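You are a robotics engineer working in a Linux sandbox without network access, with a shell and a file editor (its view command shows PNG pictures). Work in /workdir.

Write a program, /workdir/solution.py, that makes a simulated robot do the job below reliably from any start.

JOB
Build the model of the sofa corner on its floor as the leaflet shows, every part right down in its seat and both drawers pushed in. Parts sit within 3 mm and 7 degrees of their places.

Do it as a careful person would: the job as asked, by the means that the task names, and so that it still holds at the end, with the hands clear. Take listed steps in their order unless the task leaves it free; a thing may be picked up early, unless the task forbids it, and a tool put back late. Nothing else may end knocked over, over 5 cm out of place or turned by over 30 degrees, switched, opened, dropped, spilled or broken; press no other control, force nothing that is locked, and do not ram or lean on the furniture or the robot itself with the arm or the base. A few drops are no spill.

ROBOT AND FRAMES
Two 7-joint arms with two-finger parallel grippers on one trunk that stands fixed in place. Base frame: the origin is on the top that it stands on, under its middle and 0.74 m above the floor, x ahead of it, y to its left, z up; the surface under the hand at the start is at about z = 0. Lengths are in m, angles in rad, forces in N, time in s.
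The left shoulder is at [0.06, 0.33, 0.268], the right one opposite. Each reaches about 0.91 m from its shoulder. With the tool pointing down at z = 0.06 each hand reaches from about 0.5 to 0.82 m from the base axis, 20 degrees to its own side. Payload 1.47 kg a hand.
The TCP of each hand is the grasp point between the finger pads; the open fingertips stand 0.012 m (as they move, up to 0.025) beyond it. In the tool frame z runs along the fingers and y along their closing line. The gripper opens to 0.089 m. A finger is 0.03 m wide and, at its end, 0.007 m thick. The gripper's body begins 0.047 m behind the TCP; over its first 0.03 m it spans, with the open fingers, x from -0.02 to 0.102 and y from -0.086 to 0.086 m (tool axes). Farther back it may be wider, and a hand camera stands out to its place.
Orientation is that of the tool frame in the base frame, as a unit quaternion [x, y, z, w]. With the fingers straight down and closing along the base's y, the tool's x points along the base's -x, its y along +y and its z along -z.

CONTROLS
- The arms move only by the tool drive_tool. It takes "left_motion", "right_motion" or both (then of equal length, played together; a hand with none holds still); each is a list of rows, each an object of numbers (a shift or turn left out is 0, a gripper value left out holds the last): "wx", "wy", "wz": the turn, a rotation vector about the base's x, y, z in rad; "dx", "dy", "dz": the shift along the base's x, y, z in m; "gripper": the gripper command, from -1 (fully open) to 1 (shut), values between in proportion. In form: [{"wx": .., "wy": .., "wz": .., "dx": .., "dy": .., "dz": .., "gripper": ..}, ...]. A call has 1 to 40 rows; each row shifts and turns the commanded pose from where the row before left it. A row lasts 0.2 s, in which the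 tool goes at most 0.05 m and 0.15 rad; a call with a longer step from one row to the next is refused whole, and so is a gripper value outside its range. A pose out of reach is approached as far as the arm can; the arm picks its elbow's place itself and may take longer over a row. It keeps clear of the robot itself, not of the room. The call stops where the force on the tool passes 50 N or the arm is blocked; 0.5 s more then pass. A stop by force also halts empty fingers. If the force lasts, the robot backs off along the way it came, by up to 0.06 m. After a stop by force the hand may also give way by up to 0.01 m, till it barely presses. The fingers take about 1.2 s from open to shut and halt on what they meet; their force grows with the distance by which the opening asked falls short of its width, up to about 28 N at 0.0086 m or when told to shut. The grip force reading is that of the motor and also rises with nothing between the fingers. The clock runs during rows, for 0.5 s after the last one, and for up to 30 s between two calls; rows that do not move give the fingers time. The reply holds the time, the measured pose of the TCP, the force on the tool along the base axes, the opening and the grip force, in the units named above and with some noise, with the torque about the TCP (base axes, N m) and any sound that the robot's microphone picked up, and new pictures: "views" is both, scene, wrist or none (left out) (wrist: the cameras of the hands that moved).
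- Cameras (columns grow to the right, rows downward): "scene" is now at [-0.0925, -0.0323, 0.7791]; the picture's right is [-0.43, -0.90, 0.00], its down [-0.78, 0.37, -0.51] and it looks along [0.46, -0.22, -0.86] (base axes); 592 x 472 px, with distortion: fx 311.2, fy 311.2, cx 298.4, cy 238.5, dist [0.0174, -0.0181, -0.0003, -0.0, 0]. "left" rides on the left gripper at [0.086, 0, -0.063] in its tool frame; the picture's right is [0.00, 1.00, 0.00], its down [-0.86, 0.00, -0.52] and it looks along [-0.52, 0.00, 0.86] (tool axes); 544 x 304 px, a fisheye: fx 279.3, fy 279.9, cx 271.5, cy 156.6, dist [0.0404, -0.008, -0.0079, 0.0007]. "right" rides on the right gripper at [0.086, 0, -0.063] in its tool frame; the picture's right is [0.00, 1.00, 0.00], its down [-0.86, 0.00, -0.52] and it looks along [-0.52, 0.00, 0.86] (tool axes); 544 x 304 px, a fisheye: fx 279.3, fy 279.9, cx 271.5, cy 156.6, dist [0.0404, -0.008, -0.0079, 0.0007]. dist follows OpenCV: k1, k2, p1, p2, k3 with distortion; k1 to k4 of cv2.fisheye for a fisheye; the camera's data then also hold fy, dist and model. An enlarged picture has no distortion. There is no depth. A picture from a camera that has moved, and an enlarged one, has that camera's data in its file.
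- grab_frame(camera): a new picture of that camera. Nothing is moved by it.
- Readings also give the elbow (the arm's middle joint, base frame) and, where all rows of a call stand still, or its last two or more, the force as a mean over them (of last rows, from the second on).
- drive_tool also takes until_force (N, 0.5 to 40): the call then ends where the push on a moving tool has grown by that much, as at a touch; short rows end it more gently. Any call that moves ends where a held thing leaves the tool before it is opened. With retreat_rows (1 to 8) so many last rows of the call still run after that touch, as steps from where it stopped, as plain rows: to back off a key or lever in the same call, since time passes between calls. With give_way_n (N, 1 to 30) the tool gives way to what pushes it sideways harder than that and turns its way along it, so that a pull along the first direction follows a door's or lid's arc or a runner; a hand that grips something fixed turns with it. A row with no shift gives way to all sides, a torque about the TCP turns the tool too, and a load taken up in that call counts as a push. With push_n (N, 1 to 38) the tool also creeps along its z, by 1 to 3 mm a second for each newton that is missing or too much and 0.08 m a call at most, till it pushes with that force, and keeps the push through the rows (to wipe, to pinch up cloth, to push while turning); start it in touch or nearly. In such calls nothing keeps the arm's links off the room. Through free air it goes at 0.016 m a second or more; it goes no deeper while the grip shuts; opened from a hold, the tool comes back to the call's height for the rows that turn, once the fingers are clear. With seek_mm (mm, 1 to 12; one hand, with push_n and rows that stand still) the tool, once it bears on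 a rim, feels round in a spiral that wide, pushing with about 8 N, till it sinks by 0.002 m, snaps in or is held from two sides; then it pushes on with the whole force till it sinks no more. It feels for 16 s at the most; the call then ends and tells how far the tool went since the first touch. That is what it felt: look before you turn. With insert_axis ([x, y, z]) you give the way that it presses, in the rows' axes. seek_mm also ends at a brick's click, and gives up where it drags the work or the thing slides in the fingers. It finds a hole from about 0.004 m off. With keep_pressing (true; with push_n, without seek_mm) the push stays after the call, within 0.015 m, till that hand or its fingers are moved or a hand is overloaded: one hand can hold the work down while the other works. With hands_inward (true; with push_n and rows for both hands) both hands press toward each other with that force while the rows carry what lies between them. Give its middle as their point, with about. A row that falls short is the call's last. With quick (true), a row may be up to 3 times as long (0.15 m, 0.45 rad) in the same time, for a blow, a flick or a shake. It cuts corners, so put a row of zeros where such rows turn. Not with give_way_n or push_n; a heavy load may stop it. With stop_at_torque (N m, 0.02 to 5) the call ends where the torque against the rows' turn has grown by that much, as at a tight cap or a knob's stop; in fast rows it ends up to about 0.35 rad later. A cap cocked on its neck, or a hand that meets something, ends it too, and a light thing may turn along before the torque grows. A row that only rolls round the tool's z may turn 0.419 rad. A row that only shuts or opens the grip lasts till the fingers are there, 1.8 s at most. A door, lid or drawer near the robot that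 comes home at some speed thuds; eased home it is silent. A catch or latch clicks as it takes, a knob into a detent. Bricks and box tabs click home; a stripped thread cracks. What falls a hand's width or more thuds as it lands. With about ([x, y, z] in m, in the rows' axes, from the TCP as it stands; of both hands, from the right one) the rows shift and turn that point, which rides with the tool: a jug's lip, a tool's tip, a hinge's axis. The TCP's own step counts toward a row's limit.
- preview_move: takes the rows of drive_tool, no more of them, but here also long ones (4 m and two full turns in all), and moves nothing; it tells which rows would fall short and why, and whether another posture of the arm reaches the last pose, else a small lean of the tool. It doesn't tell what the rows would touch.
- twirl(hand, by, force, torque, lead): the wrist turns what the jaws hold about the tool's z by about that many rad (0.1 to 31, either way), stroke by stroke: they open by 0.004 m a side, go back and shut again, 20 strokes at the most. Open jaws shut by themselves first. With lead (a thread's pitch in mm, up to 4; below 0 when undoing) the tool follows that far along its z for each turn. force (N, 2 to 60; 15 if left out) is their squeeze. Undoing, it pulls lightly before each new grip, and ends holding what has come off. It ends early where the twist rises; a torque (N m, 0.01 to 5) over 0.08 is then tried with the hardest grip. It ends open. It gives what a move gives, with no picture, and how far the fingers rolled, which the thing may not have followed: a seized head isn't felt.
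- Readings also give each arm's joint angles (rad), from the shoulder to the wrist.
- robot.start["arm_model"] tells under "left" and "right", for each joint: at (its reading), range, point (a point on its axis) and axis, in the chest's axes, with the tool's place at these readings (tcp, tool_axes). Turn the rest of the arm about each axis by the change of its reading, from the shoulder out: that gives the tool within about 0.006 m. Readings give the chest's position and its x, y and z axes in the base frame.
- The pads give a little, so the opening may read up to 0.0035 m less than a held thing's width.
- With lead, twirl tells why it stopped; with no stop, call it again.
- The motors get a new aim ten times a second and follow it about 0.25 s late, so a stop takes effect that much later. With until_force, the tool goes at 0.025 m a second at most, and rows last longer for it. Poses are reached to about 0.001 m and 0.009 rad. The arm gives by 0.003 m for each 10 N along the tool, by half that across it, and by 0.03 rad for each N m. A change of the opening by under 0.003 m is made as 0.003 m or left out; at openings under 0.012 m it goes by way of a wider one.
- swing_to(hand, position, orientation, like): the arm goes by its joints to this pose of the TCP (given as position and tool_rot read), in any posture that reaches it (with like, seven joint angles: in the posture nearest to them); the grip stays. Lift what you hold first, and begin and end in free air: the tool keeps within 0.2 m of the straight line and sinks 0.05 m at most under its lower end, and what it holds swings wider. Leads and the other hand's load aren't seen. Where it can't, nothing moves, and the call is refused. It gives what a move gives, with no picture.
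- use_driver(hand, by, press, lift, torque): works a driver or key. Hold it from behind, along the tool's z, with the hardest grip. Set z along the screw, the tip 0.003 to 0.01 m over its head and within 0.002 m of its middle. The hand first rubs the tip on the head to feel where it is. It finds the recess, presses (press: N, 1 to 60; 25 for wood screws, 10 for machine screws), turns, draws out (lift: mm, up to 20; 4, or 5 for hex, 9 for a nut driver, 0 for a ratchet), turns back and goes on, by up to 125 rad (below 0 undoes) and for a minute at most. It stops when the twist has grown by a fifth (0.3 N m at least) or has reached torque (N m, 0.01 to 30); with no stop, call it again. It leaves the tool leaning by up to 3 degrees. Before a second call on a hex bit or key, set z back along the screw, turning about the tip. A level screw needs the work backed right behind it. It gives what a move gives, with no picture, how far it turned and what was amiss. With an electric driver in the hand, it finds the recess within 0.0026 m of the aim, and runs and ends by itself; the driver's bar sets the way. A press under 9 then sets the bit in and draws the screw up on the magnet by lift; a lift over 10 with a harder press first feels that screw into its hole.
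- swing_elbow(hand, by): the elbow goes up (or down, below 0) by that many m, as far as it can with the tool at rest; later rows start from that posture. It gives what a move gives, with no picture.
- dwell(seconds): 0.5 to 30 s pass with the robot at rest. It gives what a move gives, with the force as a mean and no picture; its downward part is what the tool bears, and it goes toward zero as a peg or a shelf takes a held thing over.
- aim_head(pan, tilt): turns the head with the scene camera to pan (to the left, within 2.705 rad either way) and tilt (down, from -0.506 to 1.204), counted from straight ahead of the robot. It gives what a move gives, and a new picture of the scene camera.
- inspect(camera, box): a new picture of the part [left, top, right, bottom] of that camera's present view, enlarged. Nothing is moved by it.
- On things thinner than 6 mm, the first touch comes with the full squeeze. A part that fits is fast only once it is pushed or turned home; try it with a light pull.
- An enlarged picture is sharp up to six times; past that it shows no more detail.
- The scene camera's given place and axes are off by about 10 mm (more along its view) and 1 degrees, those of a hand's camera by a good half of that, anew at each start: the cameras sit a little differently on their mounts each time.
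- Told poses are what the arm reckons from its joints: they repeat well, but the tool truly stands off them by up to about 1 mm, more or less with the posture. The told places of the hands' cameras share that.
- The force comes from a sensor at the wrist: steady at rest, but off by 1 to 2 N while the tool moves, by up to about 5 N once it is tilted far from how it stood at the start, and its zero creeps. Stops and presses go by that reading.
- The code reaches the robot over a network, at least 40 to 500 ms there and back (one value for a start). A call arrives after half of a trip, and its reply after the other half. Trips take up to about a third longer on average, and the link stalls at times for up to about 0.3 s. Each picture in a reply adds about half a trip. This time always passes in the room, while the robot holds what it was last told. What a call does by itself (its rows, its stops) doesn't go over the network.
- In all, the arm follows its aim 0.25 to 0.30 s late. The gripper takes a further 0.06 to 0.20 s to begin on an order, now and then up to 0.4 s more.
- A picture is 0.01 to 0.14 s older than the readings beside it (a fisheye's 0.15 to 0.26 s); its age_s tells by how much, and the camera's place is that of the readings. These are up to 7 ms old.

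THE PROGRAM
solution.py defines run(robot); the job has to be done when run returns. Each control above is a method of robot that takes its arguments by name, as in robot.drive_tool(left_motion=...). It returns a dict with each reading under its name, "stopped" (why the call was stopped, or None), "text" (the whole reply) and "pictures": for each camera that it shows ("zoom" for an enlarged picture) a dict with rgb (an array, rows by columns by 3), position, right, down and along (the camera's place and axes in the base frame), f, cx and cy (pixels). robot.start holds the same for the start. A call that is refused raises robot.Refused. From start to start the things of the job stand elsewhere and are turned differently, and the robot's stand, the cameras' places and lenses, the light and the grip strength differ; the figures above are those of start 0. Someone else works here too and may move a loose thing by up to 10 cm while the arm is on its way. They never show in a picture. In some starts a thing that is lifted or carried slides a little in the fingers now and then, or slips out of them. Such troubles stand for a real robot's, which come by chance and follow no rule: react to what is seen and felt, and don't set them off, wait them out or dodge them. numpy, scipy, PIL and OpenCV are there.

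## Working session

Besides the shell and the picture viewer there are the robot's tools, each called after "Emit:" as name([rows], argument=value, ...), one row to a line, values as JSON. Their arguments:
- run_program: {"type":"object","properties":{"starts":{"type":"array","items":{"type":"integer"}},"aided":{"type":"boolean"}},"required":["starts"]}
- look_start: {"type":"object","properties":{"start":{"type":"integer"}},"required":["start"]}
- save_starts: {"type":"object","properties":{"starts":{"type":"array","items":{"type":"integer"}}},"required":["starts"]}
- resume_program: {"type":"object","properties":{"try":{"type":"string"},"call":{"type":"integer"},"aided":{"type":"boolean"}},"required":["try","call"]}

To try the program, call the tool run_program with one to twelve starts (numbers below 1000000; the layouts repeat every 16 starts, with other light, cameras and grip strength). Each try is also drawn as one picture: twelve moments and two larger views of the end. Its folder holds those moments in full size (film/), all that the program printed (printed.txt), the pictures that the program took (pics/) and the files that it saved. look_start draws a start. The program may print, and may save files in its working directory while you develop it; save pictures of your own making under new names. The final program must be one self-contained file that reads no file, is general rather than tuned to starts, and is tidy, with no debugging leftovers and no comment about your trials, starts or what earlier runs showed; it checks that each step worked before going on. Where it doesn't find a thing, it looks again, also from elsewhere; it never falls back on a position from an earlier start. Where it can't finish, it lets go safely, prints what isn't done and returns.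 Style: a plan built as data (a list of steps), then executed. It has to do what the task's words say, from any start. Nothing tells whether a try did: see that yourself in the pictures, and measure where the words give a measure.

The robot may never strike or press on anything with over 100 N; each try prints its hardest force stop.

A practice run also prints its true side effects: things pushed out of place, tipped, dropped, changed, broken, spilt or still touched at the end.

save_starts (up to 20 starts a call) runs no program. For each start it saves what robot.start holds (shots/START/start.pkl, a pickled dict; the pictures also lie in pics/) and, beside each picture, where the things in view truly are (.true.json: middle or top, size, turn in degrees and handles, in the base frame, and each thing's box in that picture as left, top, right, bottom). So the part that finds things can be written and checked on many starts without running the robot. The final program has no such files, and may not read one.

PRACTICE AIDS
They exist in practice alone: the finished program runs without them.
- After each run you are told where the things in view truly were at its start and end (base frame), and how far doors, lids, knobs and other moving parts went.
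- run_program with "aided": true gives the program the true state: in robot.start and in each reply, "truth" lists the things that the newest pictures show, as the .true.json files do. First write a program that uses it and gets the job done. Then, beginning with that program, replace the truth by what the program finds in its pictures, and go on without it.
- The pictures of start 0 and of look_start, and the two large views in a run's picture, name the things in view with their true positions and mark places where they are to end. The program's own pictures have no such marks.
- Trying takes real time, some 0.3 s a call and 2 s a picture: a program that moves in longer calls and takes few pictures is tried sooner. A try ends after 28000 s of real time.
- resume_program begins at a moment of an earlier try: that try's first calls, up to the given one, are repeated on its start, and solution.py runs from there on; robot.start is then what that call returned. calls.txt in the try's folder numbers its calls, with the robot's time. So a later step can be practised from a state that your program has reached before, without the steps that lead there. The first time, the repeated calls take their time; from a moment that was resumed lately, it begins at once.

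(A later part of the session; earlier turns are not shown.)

Emit:
run_program(starts=[31,32,33,35,37,38,39,40,41,42], aided=true)

```text
start 31: the program ran to its end; ended at 446 s after 299 calls; force stops 0; side effects: none; picture: runs/042_start31/film.png
truly, at the start (base frame, m): model sofa leg middle [0.096, -0.07, 0.02], turned -23.0 degrees; model sofa leg middle [0.073, 0.064, 0.02], turned 39.0 degrees; model sofa leg middle [0.111, 0.014, 0.02], turned 48.0 degrees; model sofa leg middle [0.143, -0.091, 0.02], turned -84.0 degrees; model sofa base middle [0.07, 0.16, 0.012], turned 166.0 degrees; model seat pad middle [0.217, 0.293, 0.007], turned 132.0 degrees; model armrest middle [0.376, 0.25, 0.016], turned -141.0 degrees; model seat pad middle [0.312, 0.115, 0.007], turned 49.0 degrees; model armrest middle [0.342, 0.348, 0.016], turned -40.0 degrees; model sofa back middle [0.538, 0.201, 0.025], turned 7.0 degrees; model table trestle middle [0.306, -0.387, 0.025], turned -76.0 degrees; model table trestle middle [0.195, -0.445, 0.025], turned -78.0 degrees; model table top middle [0.124, -0.196, 0.005], turned -117.0 degrees; model lamp stand middle [0.545, -0.616, 0.056], turned 179.0 degrees; model lampshade middle [0.395, -0.622, 0.014], turned -44.0 degrees; model sideboard middle [0.476, -0.266, 0.039], turned -101.0 degrees
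truly, at the end (base frame, m): model sofa leg middle [0.096, -0.07, 0.02], turned -23.0 degrees; model sofa leg middle [0.073, 0.064, 0.02], turned 39.0 degrees; model sofa leg middle [0.111, 0.014, 0.02], turned 48.0 degrees; model sofa leg middle [0.143, -0.091, 0.02], turned -84.0 degrees; model sofa base middle [0.07, 0.16, 0.012], turned 166.0 degrees; model seat pad middle [0.217, 0.293, 0.007], turned 132.0 degrees; model armrest middle [0.376, 0.25, 0.016], turned -141.0 degrees; model seat pad middle [0.312, 0.115, 0.007], turned 49.0 degrees; model armrest middle [0.342, 0.348, 0.016], turned -40.0 degrees; model sofa back middle [0.538, 0.201, 0.025], turned 7.0 degrees; model table trestle middle [0.306, -0.387, 0.025], turned -76.0 degrees; model table trestle middle [0.195, -0.445, 0.025], turned -78.0 degrees; model table top middle [0.124, -0.196, 0.005], turned -117.0 degrees; model lamp stand middle [0.545, -0.616, 0.056], turned 179.0 degrees; model lampshade middle [0.395, -0.622, 0.014], turned -44.0 degrees; model sideboard middle [0.366, -0.272, 0.059], turned -90.0 degrees
left 5 [0.27 0.25 0.47 0.3  0.59]
right 5 [0.28 0.21 0.09 0.16 0.29]
524 s
The model is built.

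start 32: the program ran to its end; ended at 496 s after 306 calls; force stops 0; side effects: none; picture: runs/042_start32/film.png
truly, at the start (base frame, m): model sofa leg middle [0.103, -0.178, 0.02], turned -41.0 degrees; model sofa leg middle [0.363, -0.011, 0.02], turned -155.0 degrees; model sofa leg middle [0.365, 0.296, 0.02], turned -65.0 degrees; model sofa leg middle [0.581, 0.06, 0.02], turned -95.0 degrees; model sofa base middle [0.294, 0.036, 0.012], turned -88.0 degrees; model seat pad middle [0.435, 0.094, 0.007], turned -94.0 degrees; model armrest middle [0.161, 0.176, 0.016], turned -69.0 degrees; model seat pad middle [0.44, 0.01, 0.007], turned -35.0 degrees; model armrest middle [0.265, 0.18, 0.016], turned -81.0 degrees; model sofa back middle [0.452, -0.23, 0.025], turned -90.0 degrees; model table trestle middle [0.134, -0.47, 0.025], turned -86.0 degrees; model table trestle middle [0.209, -0.496, 0.025], turned -58.0 degrees; model table top middle [0.13, -0.715, 0.005], turned -74.0 degrees; model lamp stand middle [0.374, -0.65, 0.056], turned 41.0 degrees; model lampshade middle [0.143, -0.549, 0.014], turned 105.0 degrees; model sideboard middle [0.328, -0.55, 0.039], turned 128.0 degrees
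truly, at the end (base frame, m): model sofa leg middle [0.103, -0.178, 0.02], turned -41.0 degrees; model sofa leg middle [0.363, -0.011, 0.02], turned -155.0 degrees; model sofa leg middle [0.365, 0.296, 0.02], turned -65.0 degrees; model sofa leg middle [0.581, 0.06, 0.02], turned -95.0 degrees; model sofa base middle [0.294, 0.036, 0.012], turned -88.0 degrees; model seat pad middle [0.435, 0.094, 0.007], turned -94.0 degrees; model armrest middle [0.161, 0.176, 0.016], turned -69.0 degrees; model seat pad middle [0.44, 0.01, 0.007], turned -35.0 degrees; model armrest middle [0.265, 0.18, 0.016], turned -81.0 degrees; model sofa back middle [0.452, -0.23, 0.025], turned -90.0 degrees; model table trestle middle [0.134, -0.47, 0.025], turned -86.0 degrees; model table trestle middle [0.209, -0.496, 0.025], turned -58.0 degrees; model table top middle [0.13, -0.715, 0.005], turned -74.0 degrees; model lamp stand middle [0.374, -0.65, 0.056], turned 41.0 degrees; model lampshade middle [0.143, -0.549, 0.014], turned 105.0 degrees; model sideboard middle [0.367, -0.371, 0.059], turned -90.0 degrees
left 5 [0.65 0.49 0.27 0.34 0.12]
right 5 [0.14 0.44 0.17 0.31 0.21]
545 s
The model is built.

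start 33: the program ran to its end; ended at 421 s after 280 calls; force stops 0; side effects: none; picture: runs/042_start33/film.png
truly, at the start (base frame, m): model sofa leg middle [0.365, 0.152, 0.02], turned 170.0 degrees; model sofa leg middle [0.13, -0.056, 0.02], turned -151.0 degrees; model sofa leg middle [0.468, -0.131, 0.02], turned 126.0 degrees; model sofa leg middle [0.136, -0.169, 0.02], turned 99.0 degrees; model sofa base middle [0.295, 0.036, 0.012], turned -87.0 degrees; model seat pad middle [0.093, 0.2, 0.007], turned 69.0 degrees; model armrest middle [0.106, 0.047, 0.016], turned -70.0 degrees; model seat pad middle [0.375, 0.001, 0.007], turned -104.0 degrees; model armrest middle [0.165, 0.129, 0.016], turned -11.0 degrees; model sofa back middle [0.328, 0.291, 0.025], turned -14.0 degrees; model table trestle middle [0.149, -0.384, 0.025], turned -95.0 degrees; model table trestle middle [0.173, -0.517, 0.025], turned -103.0 degrees; model table top middle [0.301, -0.503, 0.005], turned 94.0 degrees; model lamp stand middle [0.238, -0.767, 0.056], turned -54.0 degrees; model lampshade middle [0.03, -0.573, 0.014], turned -107.0 degrees; model sideboard middle [0.387, -0.513, 0.039], turned -97.0 degrees
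truly, at the end (base frame, m): model sofa leg middle [0.365, 0.152, 0.02], turned 170.0 degrees; model sofa leg middle [0.13, -0.056, 0.02], turned -151.0 degrees; model sofa leg middle [0.468, -0.131, 0.02], turned 126.0 degrees; model sofa leg middle [0.136, -0.169, 0.02], turned 99.0 degrees; model sofa base middle [0.295, 0.036, 0.012], turned -87.0 degrees; model seat pad middle [0.093, 0.2, 0.007], turned 69.0 degrees; model armrest middle [0.106, 0.047, 0.016], turned -70.0 degrees; model seat pad middle [0.375, 0.001, 0.007], turned -104.0 degrees; model armrest middle [0.165, 0.129, 0.016], turned -11.0 degrees; model sofa back middle [0.328, 0.291, 0.025], turned -14.0 degrees; model table trestle middle [0.149, -0.384, 0.025], turned -95.0 degrees; model table trestle middle [0.173, -0.517, 0.025], turned -103.0 degrees; model table top middle [0.301, -0.503, 0.005], turned 94.0 degrees; model lamp stand middle [0.238, -0.767, 0.056], turned -54.0 degrees; model lampshade middle [0.03, -0.573, 0.014], turned -107.0 degrees; model sideboard middle [0.367, -0.372, 0.059], turned -90.0 degrees
left 5 [0.42 0.26 0.27 0.2  0.52]
right 5 [0.3  0.24 0.15 0.29 0.09]
514 s
The model is built.

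start 35: the program ran to its end; ended at 1841 s after 1023 calls; force stops 0; side effects: none; picture: runs/042_start35/film.png
truly, at the start (base frame, m): model sofa leg middle [0.446, 0.23, 0.02], turned 29.0 degrees; model sofa leg middle [0.079, 0.167, 0.02], turned 50.0 degrees; model sofa leg middle [0.121, 0.23, 0.02], turned -71.0 degrees; model sofa leg middle [0.449, 0.314, 0.02], turned 83.0 degrees; model sofa base middle [0.294, 0.256, 0.012], turned -96.0 degrees; model seat pad middle [0.388, 0.433, 0.007], turned -112.0 degrees; model armrest middle [0.56, 0.263, 0.016], turned 63.0 degrees; model seat pad middle [0.382, 0.191, 0.007], turned 87.0 degrees; model armrest middle [0.548, 0.323, 0.016], turned -32.0 degrees; model sofa back middle [0.478, 0.116, 0.025], turned 94.0 degrees; model table trestle middle [0.16, -0.243, 0.025], turned -129.0 degrees; model table trestle middle [0.287, -0.282, 0.025], turned -109.0 degrees; model table top middle [0.069, -0.143, 0.005], turned -85.0 degrees; model lamp stand middle [0.281, -0.48, 0.056], turned -138.0 degrees; model lampshade middle [0.195, -0.323, 0.014], turned -139.0 degrees; model sideboard middle [0.586, -0.373, 0.039], turned -85.0 degrees
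truly, at the end (base frame, m): model sofa leg middle [0.446, 0.23, 0.02], turned 29.0 degrees; model sofa leg middle [0.079, 0.167, 0.02], turned 50.0 degrees; model sofa leg middle [0.121, 0.23, 0.02], turned -71.0 degrees; model sofa leg middle [0.449, 0.314, 0.02], turned 83.0 degrees; model sofa base middle [0.294, 0.256, 0.012], turned -96.0 degrees; model seat pad middle [0.388, 0.433, 0.007], turned -112.0 degrees; model armrest middle [0.56, 0.263, 0.016], turned 63.0 degrees; model seat pad middle [0.382, 0.191, 0.007], turned 87.0 degrees; model armrest middle [0.548, 0.323, 0.016], turned -32.0 degrees; model sofa back middle [0.478, 0.116, 0.025], turned 94.0 degrees; model table trestle middle [0.16, -0.243, 0.025], turned -129.0 degrees; model table trestle middle [0.287, -0.282, 0.025], turned -109.0 degrees; model table top middle [0.069, -0.143, 0.005], turned -85.0 degrees; model lamp stand middle [0.281, -0.48, 0.056], turned -138.0 degrees; model lampshade middle [0.195, -0.323, 0.014], turned -139.0 degrees; model sideboard middle [0.366, -0.171, 0.059], turned -90.0 degrees
left 5 [0.43 0.23 0.29 0.21 0.13]
right 5 [0.41 0.22 0.24 0.32 0.47]
left drawer: the drawer is not clearly seen in its seat.
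left drawer: the drawer is not clearly seen in its seat.
left drawer: the drawer is not where it was seen.
left drawer: the drawer is not clearly seen in its seat.
vase: it needs a closer look.
1136 s
The model is built.

start 37: the program ran to its end; ended at 464 s after 292 calls; force stops 0; side effects: none; picture: runs/042_start37/film.png
truly, at the start (base frame, m): model sofa leg middle [0.227, 0.218, 0.02], turned -65.0 degrees; model sofa leg middle [0.112, -0.18, 0.02], turned 147.0 degrees; model sofa leg middle [0.046, -0.182, 0.02], turned -52.0 degrees; model sofa base middle [0.413, 0.233, 0.012], turned 156.0 degrees; model seat pad middle [0.425, -0.188, 0.007], turned 154.0 degrees; model armrest middle [0.122, 0.11, 0.016], turned 60.0 degrees; model seat pad middle [0.248, 0.021, 0.007], turned -133.0 degrees; model armrest middle [0.299, -0.061, 0.016], turned -56.0 degrees; model sofa back middle [0.376, 0.062, 0.025], turned -104.0 degrees; model table trestle middle [0.177, -0.526, 0.025], turned -68.0 degrees; model table trestle middle [0.177, -0.609, 0.025], turned -79.0 degrees; model table top middle [0.032, -0.531, 0.005], turned -64.0 degrees; model lamp stand middle [0.146, -0.687, 0.056], turned 134.0 degrees; model lampshade middle [0.421, -0.486, 0.014], turned -96.0 degrees; model sideboard middle [0.27, -0.552, 0.039], turned -176.0 degrees; model drawer middle [0.271, -0.687, 0.01], turned 113.0 degrees
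truly, at the end (base frame, m): model sofa leg middle [0.227, 0.218, 0.02], turned -65.0 degrees; model sofa leg middle [0.112, -0.18, 0.02], turned 147.0 degrees; model sofa leg middle [0.046, -0.182, 0.02], turned -52.0 degrees; model sofa leg middle [0.082, 0.027, 0.02], turned 98.0 degrees; model sofa base middle [0.413, 0.233, 0.012], turned 156.0 degrees; model seat pad middle [0.425, -0.188, 0.007], turned 154.0 degrees; model armrest middle [0.122, 0.11, 0.016], turned 60.0 degrees; model seat pad middle [0.248, 0.021, 0.007], turned -133.0 degrees; model armrest middle [0.299, -0.061, 0.016], turned -56.0 degrees; model sofa back middle [0.376, 0.062, 0.025], turned -104.0 degrees; model table trestle middle [0.177, -0.526, 0.025], turned -68.0 degrees; model table trestle middle [0.177, -0.609, 0.025], turned -79.0 degrees; model table top middle [0.032, -0.531, 0.005], turned -64.0 degrees; model lamp stand middle [0.146, -0.687, 0.056], turned 134.0 degrees; model lampshade middle [0.421, -0.486, 0.014], turned -96.0 degrees; model sideboard middle [0.316, -0.422, 0.059], turned -90.0 degrees
left 5 [0.42 0.41 0.36 0.38 0.21]
right 4 [0.4  0.49 0.16 0.14]
540 s
The model is built.

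start 38: the program ran to its end; ended at 595 s after 353 calls; force stops 0; side effects: none; picture: runs/042_start38/film.png
truly, at the start (base frame, m): model sofa leg middle [0.27, 0.158, 0.02], turned 45.0 degrees; model sofa leg middle [0.145, -0.235, 0.02], turned -125.0 degrees; model sofa leg middle [0.138, 0.037, 0.02], turned -139.0 degrees; model sofa leg middle [0.355, 0.197, 0.02], turned 74.0 degrees; model sofa base middle [0.31, 0.043, 0.012], turned -85.0 degrees; model seat pad middle [0.561, 0.125, 0.007], turned -34.0 degrees; model armrest middle [0.233, 0.24, 0.016], turned 50.0 degrees; model seat pad middle [0.505, 0.038, 0.007], turned -162.0 degrees; model armrest middle [0.321, 0.209, 0.016], turned -2.0 degrees; model sofa back middle [0.408, 0.074, 0.025], turned -104.0 degrees; model table trestle middle [0.13, -0.41, 0.025], turned -76.0 degrees; model table trestle middle [0.224, -0.524, 0.025], turned -85.0 degrees; model table top middle [0.355, -0.512, 0.005], turned -113.0 degrees; model lamp stand middle [0.115, -0.524, 0.056], turned -11.0 degrees; model lampshade middle [0.159, -0.694, 0.014], turned 142.0 degrees; model sideboard middle [0.271, -0.658, 0.039], turned -80.0 degrees
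truly, at the end (base frame, m): model sofa leg middle [0.27, 0.158, 0.02], turned 45.0 degrees; model sofa leg middle [0.145, -0.235, 0.02], turned -125.0 degrees; model sofa leg middle [0.138, 0.037, 0.02], turned -139.0 degrees; model sofa leg middle [0.355, 0.197, 0.02], turned 74.0 degrees; model sofa base middle [0.31, 0.043, 0.012], turned -85.0 degrees; model seat pad middle [0.561, 0.125, 0.007], turned -34.0 degrees; model armrest middle [0.233, 0.24, 0.016], turned 50.0 degrees; model seat pad middle [0.505, 0.038, 0.007], turned -162.0 degrees; model armrest middle [0.321, 0.209, 0.016], turned -2.0 degrees; model sofa back middle [0.408, 0.074, 0.025], turned -104.0 degrees; model table trestle middle [0.13, -0.41, 0.025], turned -76.0 degrees; model table trestle middle [0.224, -0.524, 0.025], turned -85.0 degrees; model table top middle [0.355, -0.512, 0.005], turned -113.0 degrees; model lamp stand middle [0.115, -0.524, 0.056], turned -11.0 degrees; model lampshade middle [0.159, -0.694, 0.014], turned 142.0 degrees; model sideboard middle [0.366, -0.372, 0.059], turned -90.0 degrees
left 5 [0.08 0.44 0.12 0.13 0.21]
right 5 [0.83 0.21 0.44 0.28 0.27]
left drawer: the drawer could not be reached without a touch.
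586 s
The model is built.

start 39: the program ran to its end; ended at 441 s after 293 calls; force stops 0; side effects: none; picture: runs/042_start39/film.png
truly, at the start (base frame, m): model sofa leg middle [0.132, 0.116, 0.02], turned -154.0 degrees; model sofa leg middle [0.066, 0.191, 0.02], turned -37.0 degrees; model sofa leg middle [0.361, 0.408, 0.02], turned 96.0 degrees; model sofa leg middle [0.291, 0.448, 0.02], turned -87.0 degrees; model sofa base middle [0.312, 0.247, 0.012], turned -105.0 degrees; model seat pad middle [0.472, 0.45, 0.007], turned -102.0 degrees; model armrest middle [0.23, 0.389, 0.016], turned 135.0 degrees; model seat pad middle [0.464, 0.115, 0.007], turned 88.0 degrees; model armrest middle [0.361, 0.475, 0.016], turned 30.0 degrees; model sofa back middle [0.541, 0.295, 0.025], turned -142.0 degrees; model table trestle middle [0.128, -0.142, 0.025], turned -92.0 degrees; model table trestle middle [0.185, -0.335, 0.025], turned -69.0 degrees; model table top middle [0.307, -0.302, 0.005], turned -83.0 degrees; model lamp stand middle [0.1, -0.427, 0.056], turned -54.0 degrees; model lampshade middle [0.254, -0.481, 0.014], turned -132.0 degrees; model sideboard middle [0.394, -0.325, 0.039], turned -100.0 degrees
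truly, at the end (base frame, m): model sofa leg middle [0.132, 0.116, 0.02], turned -154.0 degrees; model sofa leg middle [0.066, 0.191, 0.02], turned -37.0 degrees; model sofa leg middle [0.361, 0.408, 0.02], turned 96.0 degrees; model sofa leg middle [0.291, 0.448, 0.02], turned -87.0 degrees; model sofa base middle [0.312, 0.247, 0.012], turned -105.0 degrees; model seat pad middle [0.472, 0.45, 0.007], turned -102.0 degrees; model armrest middle [0.23, 0.389, 0.016], turned 135.0 degrees; model seat pad middle [0.464, 0.115, 0.007], turned 88.0 degrees; model armrest middle [0.361, 0.475, 0.016], turned 30.0 degrees; model sofa back middle [0.541, 0.295, 0.025], turned -142.0 degrees; model table trestle middle [0.128, -0.142, 0.025], turned -92.0 degrees; model table trestle middle [0.185, -0.335, 0.025], turned -69.0 degrees; model table top middle [0.307, -0.302, 0.005], turned -83.0 degrees; model lamp stand middle [0.1, -0.427, 0.056], turned -54.0 degrees; model lampshade middle [0.254, -0.481, 0.014], turned -132.0 degrees; model sideboard middle [0.367, -0.172, 0.059], turned -90.0 degrees
left 5 [0.32 0.18 0.2  0.13 0.3 ]
right 5 [0.84 0.36 0.26 0.52 0.41]
546 s
The model is built.

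start 40: the program ran to its end; ended at 1707 s after 963 calls; force stops 0; side effects: none; picture: runs/042_start40/film.png
truly, at the start (base frame, m): model sofa leg middle [0.17, 0.207, 0.02], turned 166.0 degrees; model sofa leg middle [0.496, -0.056, 0.02], turned 74.0 degrees; model sofa leg middle [0.165, -0.001, 0.02], turned 58.0 degrees; model sofa leg middle [0.336, -0.034, 0.02], turned 161.0 degrees; model sofa base middle [0.32, 0.089, 0.012], turned 66.0 degrees; model seat pad middle [0.459, 0.136, 0.007], turned 93.0 degrees; model armrest middle [0.16, 0.116, 0.016], turned -22.0 degrees; model seat pad middle [0.477, -0.152, 0.007], turned 1.0 degrees; model armrest middle [0.456, 0.219, 0.016], turned 19.0 degrees; model sofa back middle [0.567, 0.027, 0.025], turned -74.0 degrees; model table trestle middle [0.235, -0.47, 0.025], turned -77.0 degrees; model table trestle middle [0.159, -0.467, 0.025], turned -54.0 degrees; model table top middle [0.379, -0.538, 0.005], turned -90.0 degrees; model lamp stand middle [0.291, -0.567, 0.056], turned -53.0 degrees; model lampshade middle [0.214, -0.618, 0.014], turned 13.0 degrees; model sideboard middle [0.114, -0.592, 0.039], turned -100.0 degrees
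truly, at the end (base frame, m): model sofa leg middle [0.17, 0.207, 0.02], turned 166.0 degrees; model sofa leg middle [0.496, -0.056, 0.02], turned 74.0 degrees; model sofa leg middle [0.165, -0.001, 0.02], turned 58.0 degrees; model sofa leg middle [0.336, -0.034, 0.02], turned 161.0 degrees; model sofa base middle [0.32, 0.089, 0.012], turned 66.0 degrees; model seat pad middle [0.459, 0.136, 0.007], turned 93.0 degrees; model armrest middle [0.16, 0.116, 0.016], turned -22.0 degrees; model seat pad middle [0.477, -0.152, 0.007], turned 1.0 degrees; model armrest middle [0.456, 0.219, 0.016], turned 19.0 degrees; model sofa back middle [0.567, 0.027, 0.025], turned -74.0 degrees; model table trestle middle [0.235, -0.47, 0.025], turned -77.0 degrees; model table trestle middle [0.159, -0.467, 0.025], turned -54.0 degrees; model table top middle [0.379, -0.538, 0.005], turned -90.0 degrees; model lamp stand middle [0.291, -0.567, 0.056], turned -53.0 degrees; model lampshade middle [0.214, -0.618, 0.014], turned 13.0 degrees; model sideboard middle [0.365, -0.393, 0.069], turned -84.0 degrees
left 5 [0.2  0.22 0.19 0.1  0.1 ]
right 4 [0.46 0.49 0.3  0.27]
left drawer: the drawer is not clearly seen in its seat.
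left drawer: the sideboard's top is not to be felt.
left drawer: the drawer may have toppled.
vase: it needs a closer look.
sideboard: it needs a closer look.
sideboard: the sideboard is not clearly seen in its seat.
Stopped: no sideboard is to be seen.
1163 s
Not done: sideboard, vase, left drawer, right drawer.

start 41: the program ran to its end; ended at 526 s after 333 calls; force stops 0; side effects: none; picture: runs/042_start41/film.png
truly, at the start (base frame, m): model sofa leg middle [0.035, -0.118, 0.02], turned -170.0 degrees; model sofa leg middle [0.329, 0.267, 0.02], turned 59.0 degrees; model sofa leg middle [0.42, 0.169, 0.02], turned -47.0 degrees; model sofa leg middle [0.562, -0.009, 0.02], turned 165.0 degrees; model sofa base middle [0.308, 0.044, 0.012], turned -94.0 degrees; model seat pad middle [0.391, 0.004, 0.007], turned -101.0 degrees; model armrest middle [0.561, 0.049, 0.016], turned -137.0 degrees; model seat pad middle [0.438, 0.246, 0.007], turned -152.0 degrees; model armrest middle [0.392, 0.089, 0.016], turned 70.0 degrees; model sofa back middle [0.469, 0.037, 0.025], turned -89.0 degrees; model table trestle middle [0.279, -0.457, 0.025], turned -95.0 degrees; model table trestle middle [0.259, -0.531, 0.025], turned -80.0 degrees; model table top middle [0.072, -0.54, 0.005], turned -60.0 degrees; model lamp stand middle [0.245, -0.687, 0.056], turned 173.0 degrees; model lampshade middle [0.213, -0.583, 0.014], turned -74.0 degrees; model sideboard middle [0.39, -0.513, 0.039], turned -90.0 degrees
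truly, at the end (base frame, m): model sofa leg middle [0.035, -0.118, 0.02], turned -170.0 degrees; model sofa leg middle [0.329, 0.267, 0.02], turned 59.0 degrees; model sofa leg middle [0.42, 0.169, 0.02], turned -47.0 degrees; model sofa leg middle [0.562, -0.009, 0.02], turned 165.0 degrees; model sofa base middle [0.308, 0.044, 0.012], turned -94.0 degrees; model seat pad middle [0.391, 0.004, 0.007], turned -101.0 degrees; model armrest middle [0.561, 0.049, 0.016], turned -137.0 degrees; model seat pad middle [0.438, 0.246, 0.007], turned -152.0 degrees; model armrest middle [0.392, 0.089, 0.016], turned 70.0 degrees; model sofa back middle [0.469, 0.037, 0.025], turned -89.0 degrees; model table trestle middle [0.279, -0.457, 0.025], turned -95.0 degrees; model table trestle middle [0.259, -0.531, 0.025], turned -80.0 degrees; model table top middle [0.072, -0.54, 0.005], turned -60.0 degrees; model lamp stand middle [0.245, -0.687, 0.056], turned 173.0 degrees; model sideboard middle [0.366, -0.372, 0.059], turned -90.0 degrees; model drawer middle [0.358, -0.349, 0.076], turned -90.0 degrees
left 5 [0.17 0.1  0.2  0.12 0.16]
right 5 [0.62 0.48 0.35 0.16 0.12]
On the way with the drawer: the right arm was stopped: stopped in row 5 (right hand): the held thing left the tool; the commanded pose is now the measured one.
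left drawer: the drawer slipped out of the fingers.
571 s
The model is built.

start 42: the program ran to its end; ended at 1038 s after 605 calls; force stops 0; side effects: none; picture: runs/042_start42/film.png
truly, at the start (base frame, m): model sofa leg middle [0.063, -0.155, 0.02], turned 144.0 degrees; model sofa leg middle [0.151, -0.295, 0.006], turned 125.0 degrees; model sofa leg middle [0.421, 0.041, 0.02], turned 147.0 degrees; model sofa leg middle [0.108, 0.111, 0.02], turned 60.0 degrees; model sofa base middle [0.34, 0.08, 0.012], turned -92.0 degrees; model seat pad middle [0.445, 0.187, 0.007], turned -106.0 degrees; model armrest middle [0.347, 0.23, 0.016], turned 27.0 degrees; model seat pad middle [0.475, -0.251, 0.007], turned -67.0 degrees; model armrest middle [0.171, 0.205, 0.016], turned 137.0 degrees; model sofa back middle [0.479, 0.024, 0.025], turned 80.0 degrees; model table trestle middle [0.115, -0.404, 0.025], turned -94.0 degrees; model table trestle middle [0.194, -0.55, 0.025], turned -78.0 degrees; model table top middle [0.297, -0.508, 0.005], turned -97.0 degrees; model lamp stand middle [0.409, -0.779, 0.056], turned 57.0 degrees; model lampshade middle [0.141, -0.706, 0.014], turned 153.0 degrees; model sideboard middle [0.1, -0.571, 0.039], turned 70.0 degrees
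truly, at the end (base frame, m): model sofa leg middle [0.063, -0.155, 0.02], turned 144.0 degrees; model sofa leg middle [0.151, -0.295, 0.006], turned 125.0 degrees; model sofa leg middle [0.421, 0.041, 0.02], turned 147.0 degrees; model sofa leg middle [0.108, 0.111, 0.02], turned 60.0 degrees; model sofa base middle [0.34, 0.08, 0.012], turned -92.0 degrees; model seat pad middle [0.445, 0.187, 0.007], turned -106.0 degrees; model armrest middle [0.347, 0.23, 0.016], turned 27.0 degrees; model seat pad middle [0.475, -0.251, 0.007], turned -67.0 degrees; model armrest middle [0.171, 0.205, 0.016], turned 137.0 degrees; model sofa back middle [0.479, 0.024, 0.025], turned 80.0 degrees; model table trestle middle [0.115, -0.404, 0.025], turned -94.0 degrees; model table trestle middle [0.194, -0.55, 0.025], turned -78.0 degrees; model table top middle [0.297, -0.508, 0.005], turned -97.0 degrees; model lamp stand middle [0.409, -0.779, 0.056], turned 57.0 degrees; model lampshade middle [0.141, -0.706, 0.014], turned 153.0 degrees; model sideboard middle [0.366, -0.372, 0.059], turned -90.0 degrees
left 5 [0.36 0.32 0.21 0.32 0.17]
right 5 [0.4  0.76 0.26 0.37 0.15]
On the way with the vase: the right arm was stopped: stopped in row 15 (right hand): the held thing left the tool; the commanded pose is now the measured one.
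vase: the vase slipped out of the fingers.
vase: the vase is not where it was seen.
On the way with the drawer: the right arm was stopped: stopped in row 7 (right hand): the held thing left the tool; the commanded pose is now the measured one.
left drawer: the drawer slipped out of the fingers.
left drawer: the drawer has been moved.
On the way with the drawer: the right arm was stopped: stopped in row 26 (right hand): the held thing left the tool; the commanded pose is now the measured one.
right drawer: the drawer slipped out of the fingers.
839 s
The model is built.
```

```bash
cd /workdir; for s in 40 35; do echo == $s; grep -E "^(touch|top|nose|borne|pushed|after|TROUBLE|seat )" runs/042_start$s/log.txt | cut -c1-220; done
```

```text
== 40
seat R sideboard from [ 114. -592.   39.] w40 t-0/-0 m9/9 h[0, 0, 59] so22 to [ 365.68 -372.     20.  ] [0. 0. 1.]
after [ 0.06 -0.27 -0.31  0.19 -2.08 -2.78] 0.98 0.88
seat R vase from [ 598. -651.   18.] w19 t-0/-0 m9/9 h[0, 0, 14] so19 to [ 365.64 -398.     90.4 ] [0. 0. 1.]
after [ 0.12 -0.05  0.03 -0.32 -0.4   0.  ] 0.98 0.79
seat R drawer from [ 402. -748.   10.] w12 t-0/-0 m9/9 h[0, -30, 3] so47 to [ 356.72 -347.99   66.6 ] [0. 0. 1.]
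touch True 1.71
top [-0.11 -0.47  0.   -0.    0.   -0.12] 0.99 0.43
top [-0.06  0.38 -0.08  0.03 -0.01  0.05] 0.97 0.67
nose True [ 2.78 -0.34  0.21  1.2   9.46  4.38] [-0.3 -0.8  0.4] 0.85
touch True 1.38
top [-0.    0.61 -0.   -0.    0.    1.77] 0.99 0.42
top [ 0.18 -0.12 -0.07  0.03 -0.01 -0.24] 0.89 0.67
nose True [ 1.99 -0.22  0.53  0.49  7.12 -0.01] [-0.1 -0.5  0.9] -0.73
touch True 1.38
top [-0.14  0.53  0.   -0.    0.    1.34] 0.99 0.43
top [-0.08  1.33 -0.08  0.01  0.01  0.03] 0.97 0.68
nose True [ 2.3   0.07  0.65  4.01 -0.92 -1.05] [-0.6  0.   0.4] 0.80
touch True 1.44
top [ 0.15  0.62 -0.   -0.    0.    2.45] 0.99 0.42
top [ 0.1   0.01 -0.05  0.01 -0.01 -1.25] 0.88 0.69
nose False [ 5.65  0.33  0.25 -6.68 -0.6   2.24] [ 0.2 -1.   0.4] -0.61
borne True [-25.05  -0.41   0.25   1.33  -0.59   0.27] [ 0.3 -0.4  0.2]
pushed True 10.50 [-35.25  -0.21   0.15   1.33  -0.59   0.27] [-0.5 -0.4  0.5]
after [-0.34 -0.49  0.04  0.4  -0.49 -0.53] 0.10 0.50
TROUBLE the drawer is not clearly seen in its seat
seat R drawer from [430.   0.  10.] w12 t-0/-0 m9/9 h[0, -30, 3] so47 to [ 356.72 -347.99   66.6 ] [0. 0. 1.]
touch False -4.60
TROUBLE the sideboard's top is not to be felt
TROUBLE the drawer may have toppled
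seat R sideboard from [ 100. -570.   50.] w40 t-45/45 m9/9 h[-32, 0, 62] so62 to [ 365.68 -372.     20.  ] [0. 0. 1.]
after [ 0.49  0.11  0.12 -0.78  2.21  0.86] 0.25 1.00
TROUBLE the sideboard is not clearly seen in its seat
== 35
seat R sideboard from [ 586. -373.   39.] w40 t0/0 m9/9 h[0, 0, 59] so22 to [ 365.78 -171.87   20.  ] [0. 0. 1.]
after [ 0.43 -0.22 -0.55 -1.47 -1.99  1.01] 0.85 0.88
seat R vase from [ 359. -270.   18.] w19 t-0/-0 m9/9 h[0, 0, 14] so19 to [ 365.69 -197.87   90.4 ] [0. 0. 1.]
after [ 0.6  -0.16 -0.21 -3.15  2.37  0.  ] 0.95 0.80
seat R drawer from [ 480. -541.   10.] w12 t-0/-0 m9/9 h[0, -30, 3] so47 to [ 356.86 -147.84   66.6 ] [0. 0. 1.]
touch True 2.04
top [ 1.07  0.52 -0.   -0.    0.01  0.62] 0.99 0.34
top [ 1.15  1.53 -0.   -0.    0.   -4.8 ] 0.96 0.42
nose True [ 2.68  0.02  0.28 -0.22 -2.61 -0.73] [0.1 0.  0.1] 1.01
touch True 2.22
top [ 1.26  1.34 -0.   -0.    0.01 -0.21] 0.99 0.34
top [ 1.16  1.47 -0.    0.    0.   -3.16] 0.96 0.43
nose True [ 2.68 -0.12  1.18 -0.08  2.57  4.3 ] [0.4 0.3 0.1] 0.13
touch True 2.07
top [ 1.04  0.93 -0.   -0.    0.01  1.45] 0.99 0.34
top [ 1.34  1.49 -0.   -0.    0.01 -2.16] 0.96 0.45
nose False [ 5.56  0.44  0.65  0.24 -0.23  4.28] [ 0.2  0.  -0.4] 0.56
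borne True [-25.74   0.76   0.75   0.24  -2.23   4.28] [ 0.5 -0.1  0.2]
pushed True 10.50 [-37.44   0.56  -0.65   0.24  -2.23   2.28] [-0.6  0.3 -0.2]
after [-1.13 -0.23  0.    0.32 -1.7  -1.98] 0.12 0.66
TROUBLE the drawer is not clearly seen in its seat
seat R drawer from [ 580. -390.   10.] w12 t-0/-0 m9/9 h[0, -30, 3] so47 to [ 356.86 -147.84   66.6 ] [0. 0. 1.]
touch True 1.07
top [ 1.16  1.54 -0.   -0.    0.01  1.98] 0.99 0.34
top [-0.06  2.83 -0.01 -0.01  0.04  0.61] 0.79 0.50
nose False [ 5.6  -0.18  0.68  0.97 -2.68  0.92] [ 0.2  0.2 -0.5] 1.30
borne True [-21.3    0.34   0.38   0.96  -4.66   0.92] [-0.1  0.2 -0.2]
pushed True 12.50 [-29.7    0.34  -0.72   7.18   1.28   2.2 ] [0.5 0.1 0. ]
after [ 0.31 -0.23  0.03  0.03  0.47  0.7 ] 0.15 0.34
TROUBLE the drawer is not clearly seen in its seat
seat R drawer from [ 359. -143.  107.] w12 t-0/-0 m9/9 h[0, -34, 5] so47 to [ 356.86 -147.84   66.6 ] [0. 0. 1.]
TROUBLE the drawer is not where it was seen
seat L drawer from [ 339. -148.   76.] w12 t5/-0 m9/9 h[0, -30, 1] so47 to [ 356.86 -147.84   66.6 ] [0. 0. 1.]
pushed True 9.50 [-23.37  -0.11   0.61   1.39   1.35   1.5 ] [ 0.   0.1 -0.2]
after [ 0.44 -2.81  0.23  2.03  0.74  1.59] 0.51 0.53
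TROUBLE the drawer is not clearly seen in its seat
seat L drawer from [ 342. -148.   76.] w12 t1/-0 m9/9 h[0, -30, 1] so47 to [ 356.86 -147.84   66.6 ] [0. 0. 1.]
pushed False 11.00 [-8.12  0.07  0.44  2.77 -3.44 -0.54] [ 0.2  0.2 -0.3]
after [ 0.2   0.51 -0.11  0.27  0.39  0.4 ] 0.99 0.30
seat L drawer from [ 317. -148.   40.] w12 t-0/-0 m9/9 h[0, -34, 5] so47 to [ 356.69 -195.84   66.6 ] [0. 0. 1.]
touch True -1.02
top [-0.18  0.56 -0.    0.    0.    5.05] 0.99 0.33
top [-0.24  0.51 -0.03  0.   -0.01  3.3 ] 0.93 0.71
nose False [ 5.78  0.2   0.68 -2.95  1.45  3.93] [ 0.4 -0.5 -0.2] -0.04
borne False [-18.22   0.32   0.28  -2.81   1.45   1.94] [0.2 0.1 0.5]
pushed False 7.50 [-5.32  0.52  0.18 -2.53  1.46 -2.05] [0.3 0.1 0. ]
after [-0.85  0.9  -0.14 -0.09 -1.4  -2.09] 0.97 0.37
seat R vase from [ 580. -390.   18.] w19 t-0/-0 m9/9 h[0, 0, 14] so19 to [ 365.69 -197.87   90.4 ] [0. 0. 1.]
after [-0.31  0.8   0.13 -1.29  3.7  -0.  ] 0.95 0.80
```

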